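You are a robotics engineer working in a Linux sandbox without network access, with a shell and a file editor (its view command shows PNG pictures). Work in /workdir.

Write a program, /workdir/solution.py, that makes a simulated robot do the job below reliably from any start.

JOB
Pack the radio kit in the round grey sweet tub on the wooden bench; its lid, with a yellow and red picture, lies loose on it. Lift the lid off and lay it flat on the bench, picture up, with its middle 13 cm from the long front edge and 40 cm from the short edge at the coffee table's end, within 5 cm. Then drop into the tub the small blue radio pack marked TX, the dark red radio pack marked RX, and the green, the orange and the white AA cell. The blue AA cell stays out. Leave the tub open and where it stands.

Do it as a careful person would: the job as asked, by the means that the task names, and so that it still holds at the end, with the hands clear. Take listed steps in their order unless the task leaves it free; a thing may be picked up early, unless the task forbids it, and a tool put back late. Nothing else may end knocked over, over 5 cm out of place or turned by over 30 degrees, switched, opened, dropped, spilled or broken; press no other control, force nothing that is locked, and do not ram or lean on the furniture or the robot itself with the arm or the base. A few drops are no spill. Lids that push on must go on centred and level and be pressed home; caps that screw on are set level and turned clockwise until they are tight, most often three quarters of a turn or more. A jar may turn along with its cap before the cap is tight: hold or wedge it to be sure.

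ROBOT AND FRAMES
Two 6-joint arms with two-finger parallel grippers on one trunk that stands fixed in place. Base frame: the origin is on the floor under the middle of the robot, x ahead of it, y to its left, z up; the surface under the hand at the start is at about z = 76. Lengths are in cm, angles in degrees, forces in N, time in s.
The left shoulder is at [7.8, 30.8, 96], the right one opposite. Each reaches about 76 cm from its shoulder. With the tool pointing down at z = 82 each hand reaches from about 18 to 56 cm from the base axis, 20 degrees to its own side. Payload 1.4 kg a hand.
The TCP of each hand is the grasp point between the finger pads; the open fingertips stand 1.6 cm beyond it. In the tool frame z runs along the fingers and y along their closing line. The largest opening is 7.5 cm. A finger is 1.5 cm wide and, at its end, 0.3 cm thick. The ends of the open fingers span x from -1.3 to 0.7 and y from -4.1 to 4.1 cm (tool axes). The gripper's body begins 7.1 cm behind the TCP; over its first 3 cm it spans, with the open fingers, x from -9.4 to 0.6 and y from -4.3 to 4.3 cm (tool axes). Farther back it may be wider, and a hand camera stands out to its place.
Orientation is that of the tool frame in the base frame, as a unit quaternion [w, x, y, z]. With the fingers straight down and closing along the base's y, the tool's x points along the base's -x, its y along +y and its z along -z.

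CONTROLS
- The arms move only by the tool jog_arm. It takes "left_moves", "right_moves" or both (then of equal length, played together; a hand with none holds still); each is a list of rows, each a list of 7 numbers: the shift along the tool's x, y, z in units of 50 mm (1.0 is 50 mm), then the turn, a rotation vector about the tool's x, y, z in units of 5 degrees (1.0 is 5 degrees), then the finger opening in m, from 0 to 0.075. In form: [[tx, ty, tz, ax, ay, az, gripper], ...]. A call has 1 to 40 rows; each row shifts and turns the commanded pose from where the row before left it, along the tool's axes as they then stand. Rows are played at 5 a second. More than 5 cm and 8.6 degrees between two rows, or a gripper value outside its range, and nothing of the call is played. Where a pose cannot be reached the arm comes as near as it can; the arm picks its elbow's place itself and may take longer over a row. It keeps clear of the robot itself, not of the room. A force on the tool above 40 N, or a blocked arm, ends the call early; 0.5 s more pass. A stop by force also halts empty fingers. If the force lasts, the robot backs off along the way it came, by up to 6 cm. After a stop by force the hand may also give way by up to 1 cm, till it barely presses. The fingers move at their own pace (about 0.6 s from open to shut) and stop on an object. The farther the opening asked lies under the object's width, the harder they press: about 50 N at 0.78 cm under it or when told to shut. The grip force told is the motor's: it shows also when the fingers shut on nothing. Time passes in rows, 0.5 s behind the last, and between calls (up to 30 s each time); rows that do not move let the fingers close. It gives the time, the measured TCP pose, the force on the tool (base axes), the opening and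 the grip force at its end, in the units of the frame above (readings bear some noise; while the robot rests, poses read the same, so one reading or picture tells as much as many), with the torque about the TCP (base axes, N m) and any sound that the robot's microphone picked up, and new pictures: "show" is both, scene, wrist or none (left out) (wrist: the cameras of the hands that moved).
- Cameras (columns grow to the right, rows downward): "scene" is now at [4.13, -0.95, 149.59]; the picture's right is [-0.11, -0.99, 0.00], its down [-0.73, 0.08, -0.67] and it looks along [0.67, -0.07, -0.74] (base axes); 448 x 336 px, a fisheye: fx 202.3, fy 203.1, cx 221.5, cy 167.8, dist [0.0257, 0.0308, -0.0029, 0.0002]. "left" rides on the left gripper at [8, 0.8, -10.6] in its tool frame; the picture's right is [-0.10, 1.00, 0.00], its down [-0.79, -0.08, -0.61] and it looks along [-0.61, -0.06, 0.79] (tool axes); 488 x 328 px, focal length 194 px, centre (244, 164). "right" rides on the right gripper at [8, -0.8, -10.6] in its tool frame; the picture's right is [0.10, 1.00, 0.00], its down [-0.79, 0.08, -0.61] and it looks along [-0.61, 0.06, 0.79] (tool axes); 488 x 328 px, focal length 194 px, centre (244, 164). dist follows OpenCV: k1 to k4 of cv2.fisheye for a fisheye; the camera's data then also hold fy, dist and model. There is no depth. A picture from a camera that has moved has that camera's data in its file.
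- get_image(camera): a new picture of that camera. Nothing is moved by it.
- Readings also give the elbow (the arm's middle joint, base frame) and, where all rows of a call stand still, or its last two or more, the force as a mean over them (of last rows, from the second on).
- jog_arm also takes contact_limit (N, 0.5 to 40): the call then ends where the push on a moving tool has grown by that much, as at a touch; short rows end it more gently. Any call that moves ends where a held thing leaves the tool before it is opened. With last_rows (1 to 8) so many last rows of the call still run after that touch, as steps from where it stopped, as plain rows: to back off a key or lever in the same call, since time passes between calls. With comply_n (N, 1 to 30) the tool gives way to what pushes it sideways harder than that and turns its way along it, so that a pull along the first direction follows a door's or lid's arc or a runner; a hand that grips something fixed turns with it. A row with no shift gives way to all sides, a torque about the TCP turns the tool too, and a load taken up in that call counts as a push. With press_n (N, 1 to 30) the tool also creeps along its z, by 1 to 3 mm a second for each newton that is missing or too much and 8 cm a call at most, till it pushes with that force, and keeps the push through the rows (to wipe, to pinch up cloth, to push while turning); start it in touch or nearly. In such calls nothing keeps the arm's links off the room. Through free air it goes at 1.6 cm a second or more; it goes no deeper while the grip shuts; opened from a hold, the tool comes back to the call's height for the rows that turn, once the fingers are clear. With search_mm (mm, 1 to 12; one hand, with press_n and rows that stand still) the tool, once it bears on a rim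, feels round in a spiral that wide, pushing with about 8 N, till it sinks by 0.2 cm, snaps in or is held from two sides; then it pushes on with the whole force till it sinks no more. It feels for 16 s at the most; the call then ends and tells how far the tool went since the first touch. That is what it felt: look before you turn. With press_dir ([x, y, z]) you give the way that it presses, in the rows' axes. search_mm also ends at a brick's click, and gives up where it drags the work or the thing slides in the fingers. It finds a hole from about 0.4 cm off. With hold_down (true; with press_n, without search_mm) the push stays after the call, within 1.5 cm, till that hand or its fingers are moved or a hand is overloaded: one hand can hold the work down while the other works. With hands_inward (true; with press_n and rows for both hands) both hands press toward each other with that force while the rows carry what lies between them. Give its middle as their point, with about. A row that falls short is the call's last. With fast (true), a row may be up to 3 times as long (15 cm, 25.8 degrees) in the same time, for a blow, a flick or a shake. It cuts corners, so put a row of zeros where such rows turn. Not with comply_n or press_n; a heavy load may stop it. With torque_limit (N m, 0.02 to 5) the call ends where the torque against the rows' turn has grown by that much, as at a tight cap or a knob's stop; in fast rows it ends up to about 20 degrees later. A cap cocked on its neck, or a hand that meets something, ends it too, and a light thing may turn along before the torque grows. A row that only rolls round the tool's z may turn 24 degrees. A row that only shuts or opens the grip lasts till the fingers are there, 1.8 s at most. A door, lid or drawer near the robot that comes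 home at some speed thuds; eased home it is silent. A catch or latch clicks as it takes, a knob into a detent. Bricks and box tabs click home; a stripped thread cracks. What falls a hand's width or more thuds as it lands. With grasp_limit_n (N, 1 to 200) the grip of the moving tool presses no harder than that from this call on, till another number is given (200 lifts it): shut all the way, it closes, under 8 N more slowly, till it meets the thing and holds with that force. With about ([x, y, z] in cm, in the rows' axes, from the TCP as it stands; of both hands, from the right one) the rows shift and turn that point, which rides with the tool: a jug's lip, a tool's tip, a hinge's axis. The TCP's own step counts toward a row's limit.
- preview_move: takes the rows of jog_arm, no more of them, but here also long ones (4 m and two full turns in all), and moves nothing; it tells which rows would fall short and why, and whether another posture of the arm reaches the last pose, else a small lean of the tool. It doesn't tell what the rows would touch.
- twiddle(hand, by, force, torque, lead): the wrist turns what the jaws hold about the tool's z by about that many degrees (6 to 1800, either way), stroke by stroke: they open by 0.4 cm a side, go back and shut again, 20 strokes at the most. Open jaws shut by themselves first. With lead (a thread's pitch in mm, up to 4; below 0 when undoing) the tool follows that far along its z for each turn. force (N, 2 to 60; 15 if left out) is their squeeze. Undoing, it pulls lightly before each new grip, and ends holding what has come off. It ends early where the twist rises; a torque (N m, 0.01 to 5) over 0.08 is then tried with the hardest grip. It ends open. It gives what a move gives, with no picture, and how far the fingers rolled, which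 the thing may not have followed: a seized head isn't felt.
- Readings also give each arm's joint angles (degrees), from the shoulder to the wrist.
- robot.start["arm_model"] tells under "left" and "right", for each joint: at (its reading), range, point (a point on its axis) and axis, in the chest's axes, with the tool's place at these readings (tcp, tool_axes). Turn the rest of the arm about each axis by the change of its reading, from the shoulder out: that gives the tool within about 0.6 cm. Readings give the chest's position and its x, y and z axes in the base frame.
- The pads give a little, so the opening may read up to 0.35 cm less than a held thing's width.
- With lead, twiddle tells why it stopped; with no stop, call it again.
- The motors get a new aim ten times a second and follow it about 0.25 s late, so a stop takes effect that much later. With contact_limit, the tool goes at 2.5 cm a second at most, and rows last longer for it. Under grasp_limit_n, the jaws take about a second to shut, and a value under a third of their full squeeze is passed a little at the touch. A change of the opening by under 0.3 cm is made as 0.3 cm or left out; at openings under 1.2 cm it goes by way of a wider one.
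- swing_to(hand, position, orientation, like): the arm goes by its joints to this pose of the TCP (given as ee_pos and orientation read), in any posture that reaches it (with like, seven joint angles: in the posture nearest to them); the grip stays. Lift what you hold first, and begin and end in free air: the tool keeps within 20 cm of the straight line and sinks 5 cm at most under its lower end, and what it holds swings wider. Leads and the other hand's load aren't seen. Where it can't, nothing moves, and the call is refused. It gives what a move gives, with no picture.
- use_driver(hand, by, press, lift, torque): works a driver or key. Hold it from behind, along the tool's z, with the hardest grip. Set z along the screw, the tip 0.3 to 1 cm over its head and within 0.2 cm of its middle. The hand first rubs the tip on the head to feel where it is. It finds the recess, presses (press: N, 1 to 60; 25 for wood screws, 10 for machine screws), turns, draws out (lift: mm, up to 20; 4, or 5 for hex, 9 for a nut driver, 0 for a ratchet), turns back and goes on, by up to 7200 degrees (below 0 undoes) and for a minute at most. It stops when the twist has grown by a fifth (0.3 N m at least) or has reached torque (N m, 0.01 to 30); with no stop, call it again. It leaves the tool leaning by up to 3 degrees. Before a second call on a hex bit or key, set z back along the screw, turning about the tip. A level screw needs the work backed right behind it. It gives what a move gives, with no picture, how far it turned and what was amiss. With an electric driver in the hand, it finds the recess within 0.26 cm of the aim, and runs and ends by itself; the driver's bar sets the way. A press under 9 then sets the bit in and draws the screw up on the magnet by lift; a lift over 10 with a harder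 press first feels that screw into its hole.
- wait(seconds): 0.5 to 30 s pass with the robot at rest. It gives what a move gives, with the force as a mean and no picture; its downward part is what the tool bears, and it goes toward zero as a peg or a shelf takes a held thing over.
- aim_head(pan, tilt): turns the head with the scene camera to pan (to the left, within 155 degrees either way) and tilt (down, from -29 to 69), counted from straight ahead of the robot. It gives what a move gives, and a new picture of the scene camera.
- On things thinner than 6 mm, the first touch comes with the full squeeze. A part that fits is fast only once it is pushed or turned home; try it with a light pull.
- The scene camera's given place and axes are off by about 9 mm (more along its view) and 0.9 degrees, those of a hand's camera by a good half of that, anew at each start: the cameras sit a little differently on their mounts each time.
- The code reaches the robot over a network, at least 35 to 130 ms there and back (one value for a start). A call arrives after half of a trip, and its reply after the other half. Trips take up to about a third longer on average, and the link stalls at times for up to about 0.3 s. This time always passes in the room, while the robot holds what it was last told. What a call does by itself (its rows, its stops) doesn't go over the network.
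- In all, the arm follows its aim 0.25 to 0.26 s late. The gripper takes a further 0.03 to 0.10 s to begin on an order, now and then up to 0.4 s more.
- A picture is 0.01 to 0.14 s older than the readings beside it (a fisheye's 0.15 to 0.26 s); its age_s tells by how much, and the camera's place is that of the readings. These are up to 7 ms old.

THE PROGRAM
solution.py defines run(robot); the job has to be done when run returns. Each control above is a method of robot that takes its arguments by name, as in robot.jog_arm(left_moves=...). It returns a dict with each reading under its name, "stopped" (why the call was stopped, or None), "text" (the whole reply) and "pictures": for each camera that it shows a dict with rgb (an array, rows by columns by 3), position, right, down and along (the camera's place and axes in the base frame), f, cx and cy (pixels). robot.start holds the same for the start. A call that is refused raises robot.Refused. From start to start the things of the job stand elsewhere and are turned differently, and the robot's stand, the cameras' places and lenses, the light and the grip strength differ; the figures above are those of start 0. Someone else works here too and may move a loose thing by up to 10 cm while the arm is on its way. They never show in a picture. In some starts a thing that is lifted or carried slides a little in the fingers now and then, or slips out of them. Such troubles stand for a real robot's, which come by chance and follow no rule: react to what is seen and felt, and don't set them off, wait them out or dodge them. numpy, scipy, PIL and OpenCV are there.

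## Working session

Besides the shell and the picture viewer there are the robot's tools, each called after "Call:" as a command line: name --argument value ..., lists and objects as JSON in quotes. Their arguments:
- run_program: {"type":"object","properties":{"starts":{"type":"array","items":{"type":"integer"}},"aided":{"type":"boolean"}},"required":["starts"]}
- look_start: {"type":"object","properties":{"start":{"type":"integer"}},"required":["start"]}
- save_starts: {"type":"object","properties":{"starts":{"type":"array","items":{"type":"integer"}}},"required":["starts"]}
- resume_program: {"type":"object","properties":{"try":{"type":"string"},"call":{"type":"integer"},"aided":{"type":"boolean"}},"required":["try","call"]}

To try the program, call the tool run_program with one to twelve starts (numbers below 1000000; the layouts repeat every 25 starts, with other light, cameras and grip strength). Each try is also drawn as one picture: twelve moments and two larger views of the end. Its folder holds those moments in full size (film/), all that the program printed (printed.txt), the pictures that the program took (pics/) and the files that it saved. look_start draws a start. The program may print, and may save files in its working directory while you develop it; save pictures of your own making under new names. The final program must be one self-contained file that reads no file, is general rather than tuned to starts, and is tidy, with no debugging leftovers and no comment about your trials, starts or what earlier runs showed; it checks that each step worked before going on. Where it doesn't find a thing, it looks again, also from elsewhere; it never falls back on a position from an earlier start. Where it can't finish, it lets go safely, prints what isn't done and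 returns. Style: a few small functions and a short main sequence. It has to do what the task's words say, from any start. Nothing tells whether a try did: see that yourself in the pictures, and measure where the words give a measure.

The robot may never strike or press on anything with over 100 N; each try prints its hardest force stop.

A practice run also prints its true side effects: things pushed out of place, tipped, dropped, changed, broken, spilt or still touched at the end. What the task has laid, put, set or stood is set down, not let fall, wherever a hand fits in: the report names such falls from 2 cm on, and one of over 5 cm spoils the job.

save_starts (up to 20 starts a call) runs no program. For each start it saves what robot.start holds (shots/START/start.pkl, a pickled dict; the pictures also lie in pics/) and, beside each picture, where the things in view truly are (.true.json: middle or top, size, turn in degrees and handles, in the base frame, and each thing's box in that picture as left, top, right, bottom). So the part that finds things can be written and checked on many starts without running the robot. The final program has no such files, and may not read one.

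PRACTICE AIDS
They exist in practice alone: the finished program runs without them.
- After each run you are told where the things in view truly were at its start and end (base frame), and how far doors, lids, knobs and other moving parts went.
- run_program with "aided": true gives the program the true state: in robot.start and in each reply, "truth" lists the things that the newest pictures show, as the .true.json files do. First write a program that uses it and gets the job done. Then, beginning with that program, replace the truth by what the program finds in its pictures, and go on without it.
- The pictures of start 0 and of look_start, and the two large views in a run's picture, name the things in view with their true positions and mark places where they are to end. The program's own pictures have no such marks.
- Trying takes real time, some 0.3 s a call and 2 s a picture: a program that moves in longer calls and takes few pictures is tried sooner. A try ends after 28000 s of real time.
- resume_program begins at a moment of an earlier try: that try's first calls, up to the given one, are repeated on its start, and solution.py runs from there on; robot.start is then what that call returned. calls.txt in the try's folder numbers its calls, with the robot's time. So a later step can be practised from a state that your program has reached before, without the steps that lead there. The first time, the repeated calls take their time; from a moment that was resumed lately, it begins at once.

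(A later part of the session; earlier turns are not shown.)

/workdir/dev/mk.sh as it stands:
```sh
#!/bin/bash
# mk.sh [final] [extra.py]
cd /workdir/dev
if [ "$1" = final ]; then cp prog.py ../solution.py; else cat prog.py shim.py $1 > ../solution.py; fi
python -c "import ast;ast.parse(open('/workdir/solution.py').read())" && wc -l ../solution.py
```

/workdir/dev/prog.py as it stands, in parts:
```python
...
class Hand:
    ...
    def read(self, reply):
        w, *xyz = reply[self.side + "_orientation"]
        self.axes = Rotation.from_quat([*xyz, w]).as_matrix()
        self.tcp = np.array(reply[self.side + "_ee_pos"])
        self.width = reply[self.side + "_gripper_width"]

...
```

```bash
cd /workdir/runs; for d in 024_*; do echo == $d; grep -E 'mv lift_lid|!!' $d/trace.txt | tail -n +4| cut -c1-220; grep overview $d/trace.txt | tail -1; done
```

```text
== 024_start26
 22   mv lift_lid [34.78 -1.18 83.41] w 2.1 F [0.6, 1.6, -3.1]  | true [40.9, 4.1, 81.7] 0 t6| true [43.0, 5.0, 78.5] 0 t0
 24   mv lift_lid [34.99 -1.01 85.11] w 1.5 F [-0.1, 1.4, -2.1]  | true [41.1, 4.2, 82.3] 0 t15| true [43.0, 5.0, 78.5] 0 t0
 26   mv lift_lid [35.19 -0.66 86.84] w 1.5 F [0.3, -0.4, 0.7]  | true [41.2, 4.3, 82.9] 1 t24| true [43.0, 5.0, 78.5] 0 t0
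 28   mv lift_lid [35.15 -0.77 88.96] w 0.38 F [1.8, 2.6, -3.7]  | true [41.4, 4.3, 85.7] 3 t19| true [43.0, 5.0, 78.5] 0 t0
 30   mv lift_lid [35.   -1.1  91.54] w 0.38 F [0.4, -1.3, -5.9]  | true [41.1, 4.0, 88.1] 3 t20| true [43.0, 5.0, 78.5] 0 t0
 46 overview corner [26.99 71.31] goal [39.27 31.08 76.  ] lid [39.75 30.45 76.5 ] tub [41.25  6.15 81.  ] | true [40.8, 29.6, 76.2] 1 t0 | true [43.0, 5.0, 78.5] 0 t0
== 024_start31
 21   mv lift_lid [39.89 -1.21 83.83] w 2.11 F [2.6, 1.4, -3.2]  | true [45.9, 4.1, 81.7] 0 t6| true [48.0, 5.0, 78.5] 0 t0
 23   mv lift_lid [40.15 -1.08 85.39] w 1.48 F [1.4, 2.2, -2.5]  | true [46.1, 4.3, 82.3] 0 t14| true [48.0, 5.0, 78.5] 0 t0
 25   mv lift_lid [40.37 -0.75 87.23] w 1.48 F [2.1, 1.7, -2.1]  | true [46.3, 4.4, 82.9] 1 t23| true [48.0, 5.0, 78.5] 0 t0
 27   mv lift_lid [40.39 -0.85 89.45] w 0.39 F [4.1, 3.0, -5.1]  | true [46.5, 4.4, 85.6] 3 t20| true [48.0, 5.0, 78.5] 0 t0
 29   mv lift_lid [40.12 -1.07 91.93] w 0.35 F [-0.1, -1.2, -3.0]  | true [46.2, 4.1, 87.8] 3 t22| true [48.0, 5.0, 78.5] 0 t0
 46 overview corner [32.49 70.26] goal [45.36 30.22 76.  ] lid [45.75 30.6  76.5 ] tub [48.75  4.65 81.  ] | true [44.9, 30.6, 76.2] 0 t0 | true [48.0, 5.0, 78.5] 0 t0
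== 024_start56
 22   mv lift_lid [40.02 -1.17 83.77] w 2.09 F [0.3, 1.8, -2.6]  | true [46.0, 4.2, 81.7] 0 t6| true [48.0, 5.0, 78.5] 0 t0
 24   mv lift_lid [40.14 -1.04 85.46] w 1.51 F [2.1, 1.6, -2.7]  | true [46.2, 4.4, 82.4] 0 t14| true [48.0, 5.0, 78.5] 0 t0
 26   mv lift_lid [40.45 -0.68 87.19] w 1.51 F [1.2, 1.7, -4.4]  | true [46.3, 4.5, 82.9] 1 t23| true [48.0, 5.0, 78.5] 0 t0
 28   mv lift_lid [40.55 -0.7  89.48] w 0.38 F [0.3, 1.9, -3.8]  | true [46.5, 4.7, 85.7] 3 t20| true [48.0, 5.0, 78.5] 0 t0
 30   mv lift_lid [40.19 -0.93 91.96] w 0.38 F [1.3, -0.1, -2.3]  | true [46.2, 4.3, 87.9] 3 t21| true [48.0, 5.0, 78.5] 0 t0
 47 overview corner [32.82 70.65] goal [45.45 30.53 76.  ] lid [46.2 30.3 76.5] tub [48.45  5.25 81.  ] | true [45.5, 30.0, 76.2] 1 t0 | true [48.0, 5.0, 78.5] 0 t0
== 024_start59
 20   mv lift_lid [40.98 -1.91 81.86] w 2.08 F [2.1, 1.5, -2.7]  | true [45.8, 4.1, 81.7] 0 t6| true [48.0, 5.0, 78.5] 0 t0
 22   mv lift_lid [41.3  -1.64 83.58] w 1.52 F [1.9, 1.1, -2.0]  | true [46.1, 4.3, 82.4] 0 t15| true [48.0, 5.0, 78.5] 0 t0
 24   mv lift_lid [41.52 -1.36 85.39] w 1.52 F [1.6, 1.1, -4.8]  | true [46.1, 4.4, 83.0] 0 t26| true [48.0, 5.0, 78.5] 0 t0
 26   mv lift_lid [41.54 -1.36 87.6 ] w 0.36 F [1.3, 1.0, -2.4]  | true [46.5, 4.6, 86.3] 1 t16| true [48.0, 5.0, 78.5] 0 t0
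 28   mv lift_lid [41.34 -1.57 90.37] w 0.36 F [1.8, 1.2, -3.8]  | true [46.3, 4.3, 88.9] 1 t17| true [48.0, 5.0, 78.5] 0 t0
 44 overview corner [32.23 71.04] goal [45.67 31.19 76.  ] lid [45.3 31.2 76.5] tub [49.05  6.15 81.  ] | true [44.5, 30.1, 76.2] -1 t0 | true [48.0, 5.0, 78.5] 0 t0
== 024_start76
 23   mv lift_lid [34.53 -1.21 83.07] w 2.11 F [0.7, 0.8, -1.0]  | true [40.8, 4.1, 81.6] 0 t4| true [43.0, 5.0, 78.5] 0 t0
 25   mv lift_lid [34.68 -0.99 84.82] w 1.49 F [1.4, 1.8, -3.2]  | true [41.1, 4.3, 82.2] 0 t13| true [43.0, 5.0, 78.5] 0 t0
 27   mv lift_lid [35.06 -0.65 86.81] w 1.49 F [0.9, 2.3, -1.2]  | true [41.2, 4.5, 82.9] 0 t23| true [43.0, 5.0, 78.5] 0 t0
 29   mv lift_lid [35.06 -0.65 89.04] w 0.37 F [1.8, 1.3, -3.8]  | true [41.6, 4.5, 85.8] 1 t19| true [43.0, 5.0, 78.5] 0 t0
 31   mv lift_lid [34.78 -0.94 91.53] w 0.37 F [1.1, -0.7, -3.5]  | true [41.2, 4.1, 88.0] 1 t20| true [43.0, 5.0, 78.5] 0 t0
 47 overview corner [27.64 73.22] goal [39.87 32.98 76.  ] lid [40.65 33.45 76.5 ] tub [42.6  5.7 81. ] | true [40.6, 32.1, 76.2] -1 t0 | true [43.0, 5.0, 78.5] 0 t0
== 024_start79
 20   mv lift_lid [39.91 -0.92 83.86] w 2.11 F [0.7, 1.2, -2.3]  | true [45.9, 4.1, 81.7] 0 t5| true [48.0, 5.0, 78.5] 0 t0
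 22   mv lift_lid [40.07 -0.75 85.3 ] w 1.49 F [1.1, 1.1, -3.1]  | true [46.2, 4.3, 82.3] 0 t13| true [48.0, 5.0, 78.5] 0 t0
 24   mv lift_lid [40.4  -0.33 87.52] w 1.49 F [1.1, 1.0, -0.6]  | true [46.3, 4.4, 83.0] 1 t24| true [48.0, 5.0, 78.5] 0 t0
 26   mv lift_lid [40.49 -0.37 89.54] w 0.38 F [1.2, 1.4, -3.3]  | true [46.6, 4.6, 85.6] 2 t20| true [48.0, 5.0, 78.5] 0 t0
 28   mv lift_lid [40.09 -0.66 91.87] w 0.38 F [-0.1, 0.1, -3.0]  | true [46.1, 4.2, 87.6] 3 t22| true [48.0, 5.0, 78.5] 0 t0
 45 overview corner [33.5  68.55] goal [46.5  28.55 76.  ] lid [47.1  28.05 76.5 ] tub [49.65  4.5  81.  ] | true [45.4, 28.9, 76.2] 0 t0 | true [48.0, 5.0, 78.5] 0 t0
```

```bash
cd /workdir/dev; cp prog.py prog_v5.py; ./mk.sh; cat audit.py; cat last.py
```

```text
785 ../solution.py
import sys,re,pickle,glob,numpy as np
N=['radio transmitter','radio receiver','green AA cell','orange AA cell','white AA cell']
for d in sorted(glob.glob(f'/workdir/runs/{sys.argv[1]}*')):
    tr=open(d+'/trace.txt').read().split('\n');L=pickle.load(open(d+'/log.pkl','rb'))
    T0,T=L[0][6],L[-1][6];t0=np.array(T0['sweet tub']['centre']);t=np.array(T['sweet tub']['centre']);lid=T['sweet tub lid']
    goal=np.array([t0[0]-3,t0[1]+25]);F=[]
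    for l in tr:
        m=re.search(r'mv (\w+).* F \[(.*?)\]',l)
        if m:F.append((round(np.linalg.norm(eval(m[2]))),m[1],int(l[:3])))
    tubs=[];last=t0
    for l in L:
        c=np.array(l[6]['sweet tub']['centre'])
        if np.linalg.norm(c-last)>.45:tubs.append((l[0],l[2][:2],round(float(np.linalg.norm(c-last)),1)))
        last=c
    print(d.split('/')[-1],'lid',(np.array(lid['centre'][:2])-goal).round(1),'z',lid['centre'][2],'t',lid['tilt'],'| tub',(t-t0)[:2].round(1),T['sweet tub']['yaw']-T0['sweet tub']['yaw'],tubs,'| r,z',' '.join(f"{np.linalg.norm((T[n]['centre']-t)[:2]):.1f}/{T[n]['centre'][2]}" if n in T else '?' for n in N),'| F',max(F))
    cur='';ev=[]
    for l in tr:
        if '=====' in l:cur=l.split('===== ')[1][:2]
        if '!!' in l:ev.append(cur+l[:3]+re.sub(r'stopped in row \d+ \(\w+ hand\):|; the commanded.*|\[\]|!!|\s\s','',l[3:])[:110])
        elif re.search('FAIL|False|fit_rim None|fit_lid None|shift [12]|find_lens None',l):ev.append(cur+l[:3]+' '+' '.join(l[3:].split()[:2]))
        elif 'mv slide_lid' in l and (not ev or 'slide' not in ev[-1]):ev.append(l[:3]+' slide')
    n=[sum(1 for l in L if l[1]=='locate' and l[2][:2]==k) for k in('TX','RX','gr','or','wh')]
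    print('     lookouts',n,'; '.join(ev))
# last.py NNN : the last hand-camera picture of each try (the look into the tub)
import sys,glob,cv2,numpy as np
ims=[]
for r in sys.argv[1:]:
  for d in sorted(glob.glob(f'/workdir/runs/{r}*')):
    f=sorted(glob.glob(d+'/pics/*_right.png'))[-1];im=cv2.imread(f)[:200,124:364];im=cv2.resize(np.clip(im*1.5,0,255).astype('u1'),None,fx=1.5,fy=1.5,interpolation=cv2.INTER_CUBIC)
    cv2.putText(im,d.split('/')[-1],(3,14),0,.5,(0,0,255));ims.append(im)
while len(ims)%4:ims.append(ims[0]*0)
cv2.imwrite('/tmp/m2.png',np.vstack([np.hstack(ims[k:k+4]) for k in range(0,len(ims),4)]))
```

Call:
run_program --starts '[80,81,82,83,84,85,86,87,88,89]' --aided true

```text
start 80: the program ran to its end; ended at 227 s after 156 calls; force stops 0; side effects: none; picture: runs/025_start80/film.png
truly, at the start (base frame, cm): sweet tub lid middle [40.7, 4.0, 81.3], turned -90.0 degrees; green AA cell middle [28.9, -32.8, 76.7], turned 15.0 degrees; sweet tub middle [43.0, 5.0, 78.5], turned -90.0 degrees; orange AA cell middle [45.1, -32.8, 76.7], turned -142.0 degrees; white AA cell middle [36.5, -30.1, 76.7], turned -21.0 degrees; radio receiver middle [43.5, -12.0, 77.3], turned -90.0 degrees; radio transmitter middle [31.5, -12.0, 77.3], turned -90.0 degrees; radio transmitter power button middle [28.4, -12.0, 78.7], slid to -0.0 (shut 0.0, open 0.2); copy button middle [57.4, -17.1, 79.9], slid to -0.0 (shut 0.0, open 0.2); cable test button middle [58.6, 42.0, 80.5], slid to -0.0 (shut 0.0, open 0.2); backup drive power switch middle [59.6, -14.2, 80.0], turned to -12.0 degrees (shut -12.0, open 12.0); card backup drive middle [59.5, -17.5, 77.8], turned -101.0 degrees; red memory card middle [61.3, -17.9, 79.5], turned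 -101.0 degrees; tone generator power switch middle [58.4, 26.7, 80.4], turned to -12.0 degrees (shut -12.0, open 12.0); cell test button middle [62.0, -31.4, 78.5], slid to -0.0 (shut 0.0, open 0.2); erase button middle [59.4, -7.3, 80.5], slid to -0.0 (shut 0.0, open 0.2)
truly, at the end (base frame, cm): sweet tub lid middle [40.0, 29.5, 76.2], turned -89.0 degrees; test bench top [63.5, -5.0, 76.0], turned -90.0 degrees; sweet tub middle [43.0, 5.0, 78.5], turned -90.0 degrees; radio receiver middle [43.9, 4.6, 77.7], turned -39.0 degrees; radio transmitter middle [39.6, 6.8, 77.7], turned -38.0 degrees; blue AA cell middle [58.0, -45.8, 76.7], turned -55.0 degrees; clear adapter pack middle [61.5, -57.5, 76.8], turned -99.0 degrees; cell test button middle [62.0, -31.4, 78.5], slid to -0.0 (shut 0.0, open 0.2); sponge middle [61.5, -69.0, 77.6]; cell tester middle [63.5, -29.5, 77.6], turned -80.0 degrees
truly, parts that move: radio transmitter power button slides from 0 (shut) to 2 (open) mm: -0 at the start, -0 to -0 on the way, -0 at the end; copy button slides from 0 (shut) to 2 (open) mm: -0 at the start, -0 to -0 on the way, -0 at the end; cable test button slides from 0 (shut) to 2 (open) mm: -0 at the start, -0 to -0 on the way, -0 at the end; backup drive power switch turns from -12 (shut) to 12 (open) degrees: -12 at the start, -12 to -12 on the way, -12 at the end; tone generator power switch turns from -12 (shut) to 12 (open) degrees: -12 at the start, -12 to -12 on the way, -12 at the end; cell test button slides from 0 (shut) to 2 (open) mm: -0 at the start, -0 to -0 on the way, -0 at the end; erase button slides from 0 (shut) to 2 (open) mm: -0 at the start, -0 to -0 on the way, -0 at the end; stop button slides from 0 (shut) to 2 (open) mm: -0 at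 the start, -0 to -0 on the way, -0 at the end
The kit is packed and the lid lies at its place.

start 81: the program ran to its end; ended at 230 s after 152 calls; force stops 0; side effects: none; picture: runs/025_start81/film.png
truly, at the start (base frame, cm): sweet tub lid middle [45.7, 4.0, 81.3], turned -90.0 degrees; green AA cell middle [42.7, -20.4, 76.7], turned -27.0 degrees; sweet tub middle [48.0, 5.0, 78.5], turned -90.0 degrees; orange AA cell middle [57.0, -28.6, 76.7], turned 77.0 degrees; white AA cell middle [46.5, -27.5, 76.7], turned -173.0 degrees; radio receiver middle [48.5, -12.0, 77.3], turned -90.0 degrees; radio transmitter middle [36.5, -12.0, 77.3], turned -90.0 degrees; copy button middle [62.4, -17.1, 79.9], slid to -0.0 (shut 0.0, open 0.2); backup drive power switch middle [64.6, -14.2, 80.0], turned to -12.0 degrees (shut -12.0, open 12.0); card backup drive middle [64.5, -17.5, 77.8], turned -101.0 degrees; cable test button middle [63.6, 42.0, 80.5], slid to -0.0 (shut 0.0, open 0.2); red memory card middle [66.3, -17.9, 79.5], turned -101.0 degrees; erase button middle [64.4, -7.3, 80.5], slid to -0.0 (shut 0.0, open 0.2); stop button middle [64.0, -4.7, 80.5], slid to -0.0 (shut 0.0, open 0.2); tone generator power switch middle [63.4, 26.7, 80.4], turned to -12.0 degrees (shut -12.0, open 12.0); cell tester middle [68.5, -29.5, 77.6], turned -80.0 degrees
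truly, at the end (base frame, cm): sweet tub lid middle [45.6, 29.2, 76.2], turned -88.0 degrees; sweet tub middle [48.0, 5.0, 78.5], turned -90.0 degrees; orange AA cell middle [49.1, 1.4, 77.1], turned 129.0 degrees; radio receiver middle [48.2, 4.9, 77.7], turned -45.0 degrees; radio transmitter middle [45.1, 7.6, 77.7], turned -49.0 degrees; blue AA cell middle [63.0, -45.8, 76.7], turned -55.0 degrees; clear adapter pack middle [66.5, -57.5, 76.8], turned -99.0 degrees
truly, parts that move: copy button slides from 0 (shut) to 2 (open) mm: -0 at the start, -0 to -0 on the way, -0 at the end; backup drive power switch turns from -12 (shut) to 12 (open) degrees: -12 at the start, -12 to -12 on the way, -12 at the end; cable test button slides from 0 (shut) to 2 (open) mm: -0 at the start, -0 to -0 on the way, -0 at the end; erase button slides from 0 (shut) to 2 (open) mm: -0 at the start, -0 to -0 on the way, -0 at the end; stop button slides from 0 (shut) to 2 (open) mm: -0 at the start, -0 to -0 on the way, -0 at the end; tone generator power switch turns from -12 (shut) to 12 (open) degrees: -12 at the start, -12 to -12 on the way, -12 at the end; radio transmitter power button slides from 0 (shut) to 2 (open) mm: -0 at the start, -0 to -0 on the way, -0 at the end; radio receiver power button slides from 0 (shut) to 2 (open) mm: -0 at the start, -0 to -0 on the way, -0 at the end
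The kit is packed and the lid lies at its place.

start 82: the program ran to its end; ended at 225 s after 157 calls; force stops 0; side effects: none; picture: runs/025_start82/film.png
truly, at the start (base frame, cm): sweet tub lid middle [40.7, 4.0, 81.3], turned -90.0 degrees; green AA cell middle [28.6, -18.1, 76.7], turned -37.0 degrees; sweet tub middle [43.0, 5.0, 78.5], turned -90.0 degrees; orange AA cell middle [43.2, -24.9, 76.7], turned 134.0 degrees; white AA cell middle [37.5, -33.3, 76.7], turned 106.0 degrees; radio receiver middle [43.5, -12.0, 77.3], turned -90.0 degrees; radio transmitter middle [31.5, -12.0, 77.3], turned -90.0 degrees; cable test button middle [58.6, 42.0, 80.5], slid to -0.0 (shut 0.0, open 0.2); copy button middle [57.4, -17.1, 79.9], slid to -0.0 (shut 0.0, open 0.2); cable tester power switch middle [59.9, 53.1, 80.6], turned to -12.0 degrees (shut -12.0, open 12.0); tone generator power switch middle [58.4, 26.7, 80.4], turned to -12.0 degrees (shut -12.0, open 12.0); backup drive power switch middle [59.6, -14.2, 80.0], turned to -12.0 degrees (shut -12.0, open 12.0); card backup drive middle [59.5, -17.5, 77.8], turned -101.0 degrees; red memory card middle [61.3, -17.9, 79.5], turned -101.0 degrees; cable tester middle [62.2, 47.0, 78.2], turned -97.0 degrees; cell test button middle [62.0, -31.4, 78.5], slid to -0.0 (shut 0.0, open 0.2)
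truly, at the end (base frame, cm): sweet tub lid middle [39.8, 30.6, 76.2], turned -88.0 degrees; test bench top [63.5, -5.0, 76.0], turned -90.0 degrees; sweet tub middle [43.0, 5.0, 78.5], turned -90.0 degrees; orange AA cell middle [44.5, 1.9, 77.1], turned 134.0 degrees; white AA cell middle [45.0, 0.2, 77.1], turned 136.0 degrees; radio receiver middle [43.1, 4.9, 77.7], turned -52.0 degrees; radio transmitter middle [39.8, 7.8, 77.7], turned -46.0 degrees; blue AA cell middle [58.0, -45.8, 76.7], turned -55.0 degrees; clear adapter pack middle [61.5, -57.5, 76.8], turned -99.0 degrees; cell test button middle [62.0, -31.4, 78.5], slid to -0.0 (shut 0.0, open 0.2); sponge middle [61.5, -69.0, 77.6]; cell tester middle [63.5, -29.5, 77.6], turned -80.0 degrees
truly, parts that move: cable test button slides from 0 (shut) to 2 (open) mm: -0 at the start, -0 to -0 on the way, -0 at the end; copy button slides from 0 (shut) to 2 (open) mm: -0 at the start, -0 to -0 on the way, -0 at the end; cable tester power switch turns from -12 (shut) to 12 (open) degrees: -12 at the start, -12 to -12 on the way, -12 at the end; tone generator power switch turns from -12 (shut) to 12 (open) degrees: -12 at the start, -12 to -12 on the way, -12 at the end; backup drive power switch turns from -12 (shut) to 12 (open) degrees: -12 at the start, -12 to -12 on the way, -12 at the end; cell test button slides from 0 (shut) to 2 (open) mm: -0 at the start, -0 to -0 on the way, -0 at the end; erase button slides from 0 (shut) to 2 (open) mm: -0 at the start, -0 to -0 on the way, -0 at the end; stop button slides from 0 (shut) to 2 (open) mm: -0 at the start, -0 to -0 on the way, -0 at the end
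The kit is packed and the lid lies at its place.

start 83: the program ran to its end; ended at 230 s after 154 calls; force stops 0; side effects: none; picture: runs/025_start83/film.png
truly, at the start (base frame, cm): sweet tub lid middle [45.7, -1.0, 81.3], turned -90.0 degrees; green AA cell middle [37.0, -31.4, 76.7], turned -124.0 degrees; sweet tub middle [48.0, 0.0, 78.5], turned -90.0 degrees; orange AA cell middle [49.3, -32.2, 76.7], turned 155.0 degrees; white AA cell middle [44.1, -38.5, 76.7], turned 66.0 degrees; radio receiver middle [48.5, -17.0, 77.3], turned -90.0 degrees; radio transmitter middle [36.5, -17.0, 77.3], turned -90.0 degrees; cable test button middle [63.6, 37.0, 80.5], slid to -0.0 (shut 0.0, open 0.2); cable tester power switch middle [64.9, 48.1, 80.6], turned to -12.0 degrees (shut -12.0, open 12.0); copy button middle [62.4, -22.1, 79.9], slid to -0.0 (shut 0.0, open 0.2); tone generator power switch middle [63.4, 21.7, 80.4], turned to -12.0 degrees (shut -12.0, open 12.0); cable tester middle [67.2, 42.0, 78.2], turned -97.0 degrees; backup drive power switch middle [64.6, -19.2, 80.0], turned to -12.0 degrees (shut -12.0, open 12.0); card backup drive middle [64.5, -22.5, 77.8], turned -101.0 degrees; red memory card middle [66.3, -22.8, 79.5], turned -101.0 degrees; pitch knob middle [64.6, 17.5, 80.9], turned to 135.0 degrees (shut 0.0, open 270.0)
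truly, at the end (base frame, cm): sweet tub lid middle [45.5, 25.5, 76.2], turned -90.0 degrees; sweet tub middle [48.0, 0.0, 78.5], turned -90.0 degrees; radio receiver middle [48.9, -0.1, 77.7], turned -53.0 degrees; radio transmitter middle [46.3, 3.5, 77.7], turned -54.0 degrees; blue AA cell middle [63.0, -50.8, 76.7], turned -55.0 degrees; cell test button middle [67.0, -36.4, 78.5], slid to -0.0 (shut 0.0, open 0.2); clear adapter pack middle [66.5, -62.5, 76.8], turned -99.0 degrees
truly, parts that move: cable test button slides from 0 (shut) to 2 (open) mm: -0 at the start, -0 to -0 on the way, -0 at the end; cable tester power switch turns from -12 (shut) to 12 (open) degrees: -12 at the start, -12 to -12 on the way, -12 at the end; copy button slides from 0 (shut) to 2 (open) mm: -0 at the start, -0 to -0 on the way, -0 at the end; tone generator power switch turns from -12 (shut) to 12 (open) degrees: -12 at the start, -12 to -12 on the way, -12 at the end; backup drive power switch turns from -12 (shut) to 12 (open) degrees: -12 at the start, -12 to -12 on the way, -12 at the end; pitch knob turns from 0 (shut) to 270 (open) degrees: 135 at the start, 135 to 135 on the way, 135 at the end; erase button slides from 0 (shut) to 2 (open) mm: -0 at the start, -0 to -0 on the way, -0 at the end; record button slides from 0 (shut) to 2 (open) mm: -0 at the start, -0 to -0 on the way, -0 at the end
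The kit is packed and the lid lies at its place.

start 84: the program ran to its end; ended at 232 s after 157 calls; force stops 0; side effects: none; picture: runs/025_start84/film.png
truly, at the start (base frame, cm): sweet tub lid middle [45.7, 4.0, 81.3], turned -90.0 degrees; green AA cell middle [49.7, -26.8, 76.7], turned -121.0 degrees; sweet tub middle [48.0, 5.0, 78.5], turned -90.0 degrees; orange AA cell middle [43.0, -23.6, 76.7], turned 57.0 degrees; white AA cell middle [34.9, -17.1, 76.7], turned 75.0 degrees; radio receiver middle [48.5, -12.0, 77.3], turned -90.0 degrees; radio transmitter middle [36.5, -12.0, 77.3], turned -90.0 degrees; cable test button middle [63.6, 42.0, 80.5], slid to -0.0 (shut 0.0, open 0.2); backup drive power switch middle [64.6, -14.2, 80.0], turned to -12.0 degrees (shut -12.0, open 12.0); card backup drive middle [64.5, -17.5, 77.8], turned -101.0 degrees; red memory card middle [66.3, -17.9, 79.5], turned -101.0 degrees; cable tester power switch middle [64.9, 53.1, 80.6], turned to -12.0 degrees (shut -12.0, open 12.0); recorder power switch middle [63.3, 0.6, 80.6], turned to -12.0 degrees (shut -12.0, open 12.0); tone generator power switch middle [63.4, 26.7, 80.4], turned to -12.0 degrees (shut -12.0, open 12.0)
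truly, at the end (base frame, cm): sweet tub lid middle [44.4, 32.2, 76.2], turned -83.0 degrees; test bench top [68.5, -5.0, 76.0], turned -90.0 degrees; green AA cell middle [52.3, 0.3, 77.1], turned -40.0 degrees; sweet tub middle [48.0, 5.0, 78.5], turned -90.0 degrees; white AA cell middle [50.1, -0.1, 77.5], turned 139.0 degrees; radio receiver middle [49.0, 5.2, 77.7], turned -51.0 degrees; radio transmitter middle [45.7, 7.6, 77.7], turned -47.0 degrees; blue AA cell middle [63.0, -45.8, 76.7], turned -55.0 degrees; clear adapter pack middle [66.5, -57.5, 76.8], turned -99.0 degrees
truly, parts that move: cable test button slides from 0 (shut) to 2 (open) mm: -0 at the start, -0 to -0 on the way, -0 at the end; backup drive power switch turns from -12 (shut) to 12 (open) degrees: -12 at the start, -12 to -12 on the way, -12 at the end; cable tester power switch turns from -12 (shut) to 12 (open) degrees: -12 at the start, -12 to -12 on the way, -12 at the end; recorder power switch turns from -12 (shut) to 12 (open) degrees: -12 at the start, -12 to -12 on the way, -12 at the end; tone generator power switch turns from -12 (shut) to 12 (open) degrees: -12 at the start, -12 to -12 on the way, -12 at the end; stop button slides from 0 (shut) to 2 (open) mm: -0 at the start, -0 to -0 on the way, -0 at the end; erase button slides from 0 (shut) to 2 (open) mm: -0 at the start, -0 to -0 on the way, -0 at the end; copy button slides from 0 (shut) to 2 (open) mm: -0 at the start, -0 to -0 on the way, -0 at the end
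The kit is packed and the lid lies at its place.

start 85: the program ran to its end; ended at 212 s after 148 calls; force stops 0; side effects: none; picture: runs/025_start85/film.png
truly, at the start (base frame, cm): sweet tub lid middle [40.7, -1.0, 81.3], turned -90.0 degrees; green AA cell middle [29.6, -25.3, 76.7], turned 98.0 degrees; sweet tub middle [43.0, 0.0, 78.5], turned -90.0 degrees; orange AA cell middle [50.7, -33.1, 76.7], turned 98.0 degrees; white AA cell middle [31.7, -33.3, 76.7], turned -114.0 degrees; radio receiver middle [43.5, -17.0, 77.3], turned -90.0 degrees; radio transmitter middle [31.5, -17.0, 77.3], turned -90.0 degrees; cable test button middle [58.6, 37.0, 80.5], slid to -0.0 (shut 0.0, open 0.2); cable tester power switch middle [59.9, 48.1, 80.6], turned to -12.0 degrees (shut -12.0, open 12.0); copy button middle [57.4, -22.1, 79.9], slid to -0.0 (shut 0.0, open 0.2); tone generator power switch middle [58.4, 21.7, 80.4], turned to -12.0 degrees (shut -12.0, open 12.0); cable tester middle [62.2, 42.0, 78.2], turned -97.0 degrees; backup drive power switch middle [59.6, -19.2, 80.0], turned to -12.0 degrees (shut -12.0, open 12.0); card backup drive middle [59.5, -22.5, 77.8], turned -101.0 degrees; red memory card middle [61.3, -22.9, 79.5], turned -101.0 degrees; pitch knob middle [59.6, 17.5, 80.9], turned to 135.0 degrees (shut 0.0, open 270.0)
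truly, at the end (base frame, cm): sweet tub lid middle [40.5, 25.5, 76.2], turned -91.0 degrees; sweet tub middle [42.8, 0.1, 78.5], turned -90.0 degrees; orange AA cell middle [44.1, -3.2, 77.1], turned 128.0 degrees; radio receiver middle [41.6, -0.7, 77.7], turned -44.0 degrees; radio transmitter middle [39.5, 2.7, 77.7], turned -44.0 degrees; blue AA cell middle [58.0, -50.8, 76.7], turned -55.0 degrees; cell test button middle [62.0, -36.4, 78.5], slid to -0.0 (shut 0.0, open 0.2); clear adapter pack middle [61.5, -62.5, 76.8], turned -99.0 degrees; cell tester middle [63.5, -34.5, 77.6], turned -80.0 degrees; copy button middle [57.4, -22.1, 79.9], slid to -0.0 (shut 0.0, open 0.2); card backup drive middle [59.5, -22.5, 77.8], turned -101.0 degrees; red memory card middle [61.3, -22.9, 79.5], turned -101.0 degrees
truly, parts that move: cable test button slides from 0 (shut) to 2 (open) mm: -0 at the start, -0 to -0 on the way, -0 at the end; cable tester power switch turns from -12 (shut) to 12 (open) degrees: -12 at the start, -12 to -12 on the way, -12 at the end; copy button slides from 0 (shut) to 2 (open) mm: -0 at the start, -0 to -0 on the way, -0 at the end; tone generator power switch turns from -12 (shut) to 12 (open) degrees: -12 at the start, -12 to -12 on the way, -12 at the end; backup drive power switch turns from -12 (shut) to 12 (open) degrees: -12 at the start, -12 to -12 on the way, -12 at the end; pitch knob turns from 0 (shut) to 270 (open) degrees: 135 at the start, 135 to 135 on the way, 135 at the end; erase button slides from 0 (shut) to 2 (open) mm: -0 at the start, -0 to -0 on the way, -0 at the end; stop button slides from 0 (shut) to 2 (open) mm: -0 at the start, -0 to -0 on the way, -0 at the end
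The kit is packed and the lid lies at its place.

start 86: the program ran to its end; ended at 232 s after 149 calls; force stops 0; side effects: none; picture: runs/025_start86/film.png
truly, at the start (base frame, cm): sweet tub lid middle [45.7, 4.0, 81.3], turned -90.0 degrees; green AA cell middle [36.5, -32.7, 76.7], turned 149.0 degrees; sweet tub middle [48.0, 5.0, 78.5], turned -90.0 degrees; white AA cell middle [51.6, -29.9, 76.7], turned -32.0 degrees; radio receiver middle [48.5, -12.0, 77.3], turned -90.0 degrees; radio transmitter middle [36.5, -12.0, 77.3], turned -90.0 degrees; cable test button middle [63.6, 42.0, 80.5], slid to -0.0 (shut 0.0, open 0.2); backup drive power switch middle [64.6, -14.2, 80.0], turned to -12.0 degrees (shut -12.0, open 12.0); tone generator power switch middle [63.4, 26.7, 80.4], turned to -12.0 degrees (shut -12.0, open 12.0); cable tester power switch middle [64.9, 53.1, 80.6], turned to -12.0 degrees (shut -12.0, open 12.0); erase button middle [64.4, -7.3, 80.5], slid to -0.0 (shut 0.0, open 0.2); card backup drive middle [64.5, -17.5, 77.8], turned -101.0 degrees; stop button middle [64.0, -4.7, 80.5], slid to -0.0 (shut 0.0, open 0.2); record button middle [63.6, -2.1, 80.5], slid to -0.0 (shut 0.0, open 0.2); red memory card middle [66.3, -17.9, 79.5], turned -101.0 degrees; cable tester middle [67.2, 47.0, 78.2], turned -97.0 degrees
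truly, at the end (base frame, cm): sweet tub lid middle [45.5, 28.4, 76.2], turned -90.0 degrees; sweet tub middle [48.0, 5.0, 78.5], turned -90.0 degrees; radio receiver middle [49.4, 5.0, 77.7], turned -48.0 degrees; radio transmitter middle [47.2, 8.9, 77.7], turned -54.0 degrees; blue AA cell middle [63.0, -45.8, 76.7], turned -55.0 degrees; clear adapter pack middle [66.5, -57.5, 76.8], turned -99.0 degrees
truly, parts that move: cable test button slides from 0 (shut) to 2 (open) mm: -0 at the start, -0 to -0 on the way, -0 at the end; backup drive power switch turns from -12 (shut) to 12 (open) degrees: -12 at the start, -12 to -12 on the way, -12 at the end; tone generator power switch turns from -12 (shut) to 12 (open) degrees: -12 at the start, -12 to -12 on the way, -12 at the end; cable tester power switch turns from -12 (shut) to 12 (open) degrees: -12 at the start, -12 to -12 on the way, -12 at the end; erase button slides from 0 (shut) to 2 (open) mm: -0 at the start, -0 to -0 on the way, -0 at the end; stop button slides from 0 (shut) to 2 (open) mm: -0 at the start, -0 to -0 on the way, -0 at the end; record button slides from 0 (shut) to 2 (open) mm: -0 at the start, -0 to -0 on the way, -0 at the end; copy button slides from 0 (shut) to 2 (open) mm: -0 at the start, -0 to -0 on the way, -0 at the end
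The kit is packed and the lid lies at its place.

start 87: the program ran to its end; ended at 234 s after 161 calls; force stops 0; side effects: none; picture: runs/025_start87/film.png
truly, at the start (base frame, cm): sweet tub lid middle [45.7, -1.0, 81.3], turned -90.0 degrees; green AA cell middle [42.8, -22.5, 76.7], turned 94.0 degrees; sweet tub middle [48.0, 0.0, 78.5], turned -90.0 degrees; orange AA cell middle [47.6, -37.8, 76.7], turned -18.0 degrees; white AA cell middle [47.0, -28.4, 76.7], turned -155.0 degrees; radio receiver middle [48.5, -17.0, 77.3], turned -90.0 degrees; radio transmitter middle [36.5, -17.0, 77.3], turned -90.0 degrees; cable test button middle [63.6, 37.0, 80.5], slid to -0.0 (shut 0.0, open 0.2); cable tester power switch middle [64.9, 48.1, 80.6], turned to -12.0 degrees (shut -12.0, open 12.0); backup drive power switch middle [64.6, -19.2, 80.0], turned to -12.0 degrees (shut -12.0, open 12.0); card backup drive middle [64.5, -22.5, 77.8], turned -101.0 degrees; red memory card middle [66.3, -22.9, 79.5], turned -101.0 degrees; erase button middle [64.4, -12.3, 80.5], slid to -0.0 (shut 0.0, open 0.2); cable tester middle [67.2, 42.0, 78.2], turned -97.0 degrees; tone generator power switch middle [63.4, 21.7, 80.4], turned to -12.0 degrees (shut -12.0, open 12.0); stop button middle [64.0, -9.7, 80.5], slid to -0.0 (shut 0.0, open 0.2)
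truly, at the end (base frame, cm): sweet tub lid middle [45.2, 24.1, 76.2], turned -90.0 degrees; sweet tub middle [48.0, 0.0, 78.5], turned -90.0 degrees; radio receiver middle [49.4, 0.3, 77.7], turned -53.0 degrees; radio transmitter middle [46.5, 3.4, 77.7], turned -59.0 degrees; blue AA cell middle [63.0, -50.8, 76.7], turned -55.0 degrees; clear adapter pack middle [66.5, -62.5, 76.8], turned -99.0 degrees; cell test button middle [67.0, -36.4, 78.5], slid to -0.0 (shut 0.0, open 0.2)
truly, parts that move: cable test button slides from 0 (shut) to 2 (open) mm: -0 at the start, -0 to -0 on the way, -0 at the end; cable tester power switch turns from -12 (shut) to 12 (open) degrees: -12 at the start, -12 to -12 on the way, -12 at the end; backup drive power switch turns from -12 (shut) to 12 (open) degrees: -12 at the start, -12 to -12 on the way, -12 at the end; erase button slides from 0 (shut) to 2 (open) mm: -0 at the start, -0 to -0 on the way, -0 at the end; tone generator power switch turns from -12 (shut) to 12 (open) degrees: -12 at the start, -12 to -12 on the way, -12 at the end; stop button slides from 0 (shut) to 2 (open) mm: -0 at the start, -0 to -0 on the way, -0 at the end; record button slides from 0 (shut) to 2 (open) mm: -0 at the start, -0 to -0 on the way, -0 at the end; recorder power switch turns from -12 (shut) to 12 (open) degrees: -12 at the start, -12 to -12 on the way, -12 at the end
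The kit is packed and the lid lies at its place.

start 88: the program ran to its end; ended at 247 s after 168 calls; force stops 0; side effects: none; picture: runs/025_start88/film.png
truly, at the start (base frame, cm): sweet tub lid middle [45.7, 4.0, 81.3], turned -90.0 degrees; green AA cell middle [37.5, -23.5, 76.7], turned 39.0 degrees; sweet tub middle [48.0, 5.0, 78.5], turned -90.0 degrees; orange AA cell middle [57.9, -34.4, 76.7], turned 107.0 degrees; white AA cell middle [47.8, -26.9, 76.7], turned -91.0 degrees; radio receiver middle [48.5, -12.0, 77.3], turned -90.0 degrees; radio transmitter middle [36.5, -12.0, 77.3], turned -90.0 degrees; copy button middle [62.4, -17.1, 79.9], slid to -0.0 (shut 0.0, open 0.2); cable test button middle [63.6, 42.0, 80.5], slid to -0.0 (shut 0.0, open 0.2); backup drive power switch middle [64.6, -14.2, 80.0], turned to -12.0 degrees (shut -12.0, open 12.0); card backup drive middle [64.5, -17.5, 77.8], turned -101.0 degrees; red memory card middle [66.3, -17.9, 79.5], turned -101.0 degrees; cable tester power switch middle [64.9, 53.1, 80.6], turned to -12.0 degrees (shut -12.0, open 12.0); erase button middle [64.4, -7.3, 80.5], slid to -0.0 (shut 0.0, open 0.2); tone generator power switch middle [63.4, 26.7, 80.4], turned to -12.0 degrees (shut -12.0, open 12.0); stop button middle [64.0, -4.7, 80.5], slid to -0.0 (shut 0.0, open 0.2)
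truly, at the end (base frame, cm): sweet tub lid middle [45.3, 29.8, 76.2], turned -90.0 degrees; test bench top [68.5, -5.0, 76.0], turned -90.0 degrees; sweet tub middle [48.0, 5.0, 78.5], turned -90.0 degrees; radio receiver middle [48.6, 5.2, 77.7], turned -52.0 degrees; radio transmitter middle [44.9, 7.6, 77.7], turned -51.0 degrees; blue AA cell middle [63.0, -45.8, 76.7], turned -55.0 degrees; clear adapter pack middle [66.5, -57.5, 76.8], turned -99.0 degrees
truly, parts that move: copy button slides from 0 (shut) to 2 (open) mm: -0 at the start, -0 to -0 on the way, -0 at the end; cable test button slides from 0 (shut) to 2 (open) mm: -0 at the start, -0 to -0 on the way, -0 at the end; backup drive power switch turns from -12 (shut) to 12 (open) degrees: -12 at the start, -12 to -12 on the way, -12 at the end; cable tester power switch turns from -12 (shut) to 12 (open) degrees: -12 at the start, -12 to -12 on the way, -12 at the end; erase button slides from 0 (shut) to 2 (open) mm: -0 at the start, -0 to -0 on the way, -0 at the end; tone generator power switch turns from -12 (shut) to 12 (open) degrees: -12 at the start, -12 to -12 on the way, -12 at the end; stop button slides from 0 (shut) to 2 (open) mm: -0 at the start, -0 to -0 on the way, -0 at the end; radio transmitter power button slides from 0 (shut) to 2 (open) mm: -0 at the start, -0 to -0 on the way, -0 at the end
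The kit is packed and the lid lies at its place.

start 89: the program ran to its end; ended at 252 s after 166 calls; force stops 0; side effects: none; picture: runs/025_start89/film.png
truly, at the start (base frame, cm): sweet tub lid middle [45.7, 4.0, 81.3], turned -90.0 degrees; green AA cell middle [33.8, -25.5, 76.7], turned 25.0 degrees; sweet tub middle [48.0, 5.0, 78.5], turned -90.0 degrees; orange AA cell middle [54.5, -30.2, 76.7], turned -150.0 degrees; white AA cell middle [41.2, -21.1, 76.7], turned 176.0 degrees; radio receiver middle [48.5, -12.0, 77.3], turned -90.0 degrees; radio transmitter middle [36.5, -12.0, 77.3], turned -90.0 degrees; cable test button middle [63.6, 42.0, 80.5], slid to -0.0 (shut 0.0, open 0.2); backup drive power switch middle [64.6, -14.2, 80.0], turned to -12.0 degrees (shut -12.0, open 12.0); erase button middle [64.4, -7.3, 80.5], slid to -0.0 (shut 0.0, open 0.2); card backup drive middle [64.5, -17.5, 77.8], turned -101.0 degrees; cable tester power switch middle [64.9, 53.1, 80.6], turned to -12.0 degrees (shut -12.0, open 12.0); stop button middle [64.0, -4.7, 80.5], slid to -0.0 (shut 0.0, open 0.2); red memory card middle [66.3, -17.9, 79.5], turned -101.0 degrees; record button middle [63.6, -2.1, 80.5], slid to -0.0 (shut 0.0, open 0.2); tone generator power switch middle [63.4, 26.7, 80.4], turned to -12.0 degrees (shut -12.0, open 12.0)
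truly, at the end (base frame, cm): sweet tub lid middle [45.0, 28.6, 76.2], turned -90.0 degrees; test bench top [68.5, -5.0, 76.0], turned -90.0 degrees; sweet tub middle [47.9, 5.0, 78.5], turned -90.0 degrees; radio receiver middle [47.9, 4.3, 77.8], turned 131.0 degrees; radio transmitter middle [44.5, 7.4, 77.7], turned -41.0 degrees; blue AA cell middle [63.0, -45.8, 76.7], turned -55.0 degrees; clear adapter pack middle [66.5, -57.5, 76.8], turned -99.0 degrees
truly, parts that move: cable test button slides from 0 (shut) to 2 (open) mm: -0 at the start, -0 to -0 on the way, -0 at the end; backup drive power switch turns from -12 (shut) to 12 (open) degrees: -12 at the start, -12 to -12 on the way, -12 at the end; erase button slides from 0 (shut) to 2 (open) mm: -0 at the start, -0 to -0 on the way, -0 at the end; cable tester power switch turns from -12 (shut) to 12 (open) degrees: -12 at the start, -12 to -12 on the way, -12 at the end; stop button slides from 0 (shut) to 2 (open) mm: -0 at the start, -0 to -0 on the way, -0 at the end; record button slides from 0 (shut) to 2 (open) mm: -0 at the start, -0 to -0 on the way, -0 at the end; tone generator power switch turns from -12 (shut) to 12 (open) degrees: -12 at the start, -12 to -12 on the way, -12 at the end; recorder power switch turns from -12 (shut) to 12 (open) degrees: -12 at the start, -12 to -12 on the way, -12 at the end
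The kit is packed and the lid lies at its place.
```

```bash
cd /workdir/dev; python audit.py 025; python last.py 025
```

```text
025_start80 lid [ 0.  -0.5] z 76.2 t 0 | tub [0. 0.] 0.0 [] | r,z 3.8/77.7 1.0/77.7 6.3/77.1 4.1/77.1 5.2/78.0 | F (9, 'put_in', 147)
     lookouts [1, 1, 1, 1, 1] 
025_start81 lid [ 0.6 -0.8] z 76.2 t 0 | tub [0. 0.] 0.0 [] | r,z 3.9/77.7 0.2/77.7 6.4/77.1 3.8/77.1 4.9/77.1 | F (12, 'rise', 148)
     lookouts [1, 1, 1, 1, 1] 
025_start82 lid [-0.2  0.6] z 76.2 t 0 | tub [0. 0.] 0.0 [] | r,z 4.3/77.7 0.1/77.7 6.4/77.1 3.4/77.1 5.2/77.1 | F (12, 'put_in', 93)
     lookouts [1, 1, 1, 1, 2] 
025_start83 lid [0.5 0.5] z 76.2 t 0 | tub [0. 0.] 0.0 [] | r,z 3.9/77.7 0.9/77.7 4.9/77.1 3.0/77.1 4.1/78.0 | F (12, 'put_in', 121)
     lookouts [1, 2, 1, 1, 1] 
025_start84 lid [-0.6  2.2] z 76.2 t 0 | tub [0. 0.] 0.0 [] | r,z 3.5/77.7 1.0/77.7 6.4/77.1 3.9/77.1 5.5/77.5 | F (12, 'rise', 61)
     lookouts [2, 1, 1, 1, 1] 
025_start85 lid [0.5 0.5] z 76.2 t 0 | tub [-0.2  0.1] 0.0 [] | r,z 4.2/77.7 1.4/77.7 6.3/77.1 3.5/77.1 4.8/77.1 | F (10, 'put_in', 91)
     lookouts [1, 1, 1, 1, 1] 
025_start86 lid [ 0.5 -1.6] z 76.2 t 0 | tub [0. 0.] 0.0 [] | r,z 4.0/77.7 1.4/77.7 5.7/77.1 4.1/77.1 4.9/78.2 | F (14, 'rise', 54)
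     lookouts [1, 1, 1, 1, 1] 
025_start87 lid [ 0.2 -0.9] z 76.2 t 0 | tub [0. 0.] 0.0 [] | r,z 3.7/77.7 1.4/77.7 6.1/77.1 3.1/77.1 4.4/77.1 | F (12, 'look', 74)
     lookouts [1, 2, 1, 1, 1] 
025_start88 lid [ 0.3 -0.2] z 76.2 t 0 | tub [0. 0.] 0.0 [] | r,z 4.0/77.7 0.6/77.7 6.0/77.1 3.8/77.1 4.9/78.0 | F (16, 'put_in', 95)
     lookouts [1, 1, 1, 1, 2] wh140  the held thing left the tool; wh141 grasp False
025_start89 lid [ 0.  -1.4] z 76.2 t 0 | tub [-0.1  0. ] 0.0 [] | r,z 4.2/77.7 0.7/77.8 6.0/77.1 3.1/77.1 4.6/77.1 | F (14, 'put_in', 85)
     lookouts [1, 2, 1, 1, 1] RX 68  the held thing left the tool; RX 69 grasp False
```

View /tmp/m2.png

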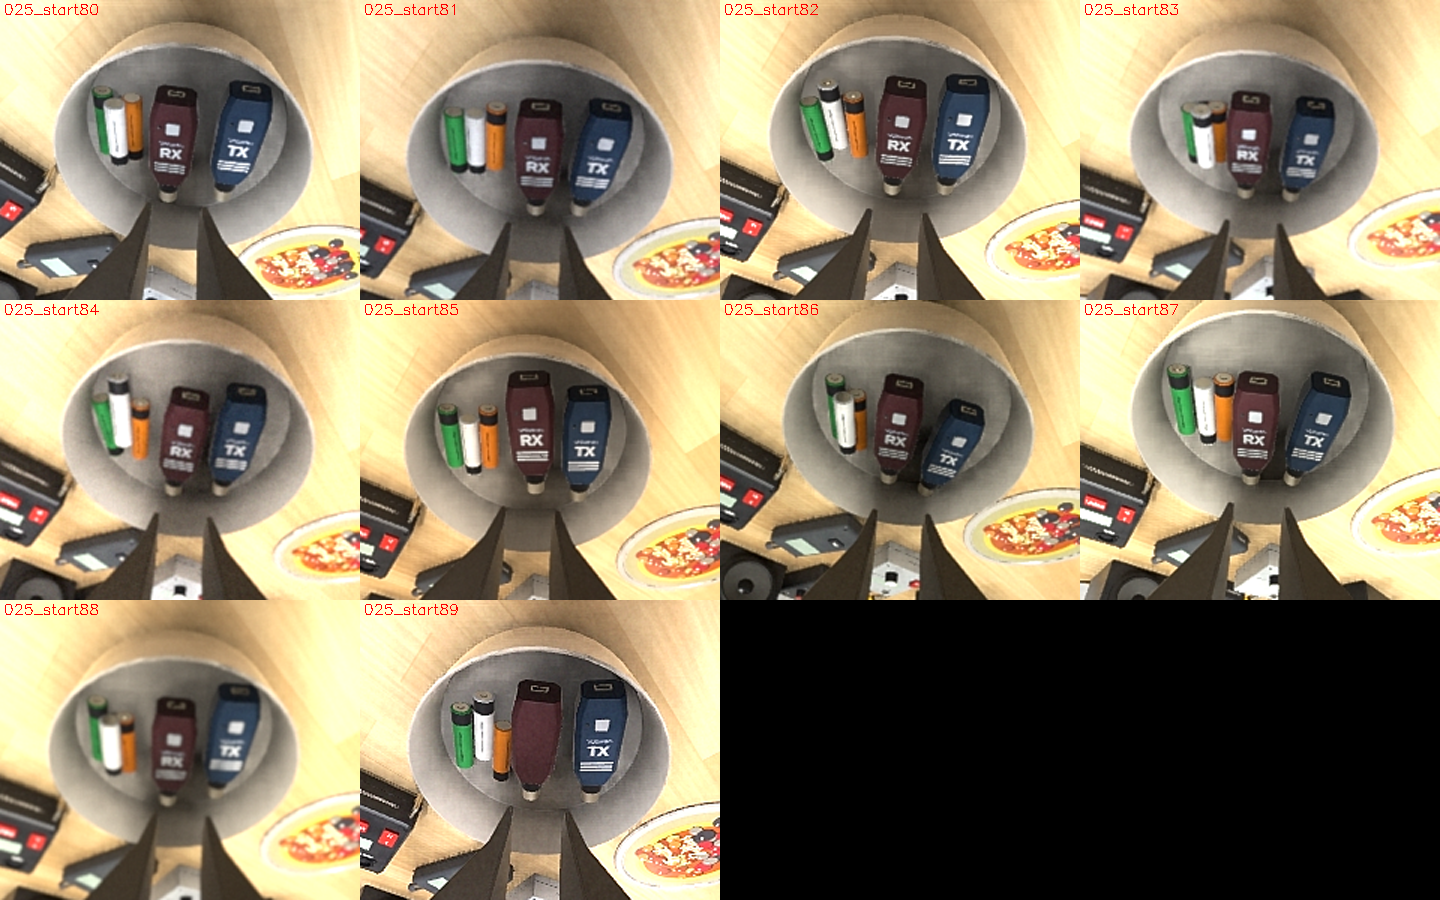

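```bash
cd /workdir/dev; ./mk.sh final; cmp prog.py ../solution.py; awk 'length>120' ../solution.py | wc -l; grep -nE 'truth|open\(|pickle|print\(|start ?[0-9]|TODO|debug|trial' ../solution.py; grep -n '#' ../solution.py; python - <<'EOF'
import ast,re,collections
s=open('/workdir/solution.py').read();t=ast.parse(s)
names=collections.Counter(re.findall(r'\w+',s))
for n in ast.walk(t):
    if isinstance(n,(ast.FunctionDef,ast.ClassDef)) and names[n.name]<2: print('unused',n.name)
    if isinstance(n,ast.Name) and isinstance(n.ctx,ast.Store) and names[n.id]<2: print('unused',n.id)
print(max((n.end_lineno-n.lineno,n.name) for n in ast.walk(t) if isinstance(n,ast.FunctionDef)))
EOF
```

```text
727 ../solution.py
0
724:        print("Stopped:", trouble)
727:    print("Not done: " + ", ".join(todo) if todo else "The kit is packed and the lid lies at its place.")
15:FRONT_FACE = 1.1  # so much the bench's front face adds to its top in the head camera's view
19:LID_BEARING = 45.0  # the hand comes at the lid's overhanging edge this way
24:LIGHT_PRESS, TOUCH, GRIP = 4, 16, 25  # N
28:TUB_LOOKS = [(4, 89), (3, 90), (0, 93), (7, 92), (2, 96)]  # how far short of the tub's middle, and how high
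31:# length: of the coloured part. berth: where it is let go, to the left of and short of the tub's middle, and how high.
41:# The map onto which pictures are laid as if seen from above.
50:# ---------------------------------------------------------------- geometry
90:# ---------------------------------------------------------------- seeing
292:    if item.colour == "grey":  # its dimmer mirror image belongs to the tub's wall
296:    if item.is_pack:  # its lettering belongs to it, its narrow plug does not
334:    if item.colour == "grey" and patch.any():  # brighter than the tub around it, and not a pack's lettering
360:# ---------------------------------------------------------------- moving
471:# ---------------------------------------------------------------- the lid
572:# ---------------------------------------------------------------- the kit
647:    if aside.any():  # come in from the side, below the rim
661:        hand.move(hand.tcp + 2.5 * UP, step=1)  # leave the bench's edge while the item is still low
699:# ---------------------------------------------------------------- the job
unused run
(34, 'find_item')
```

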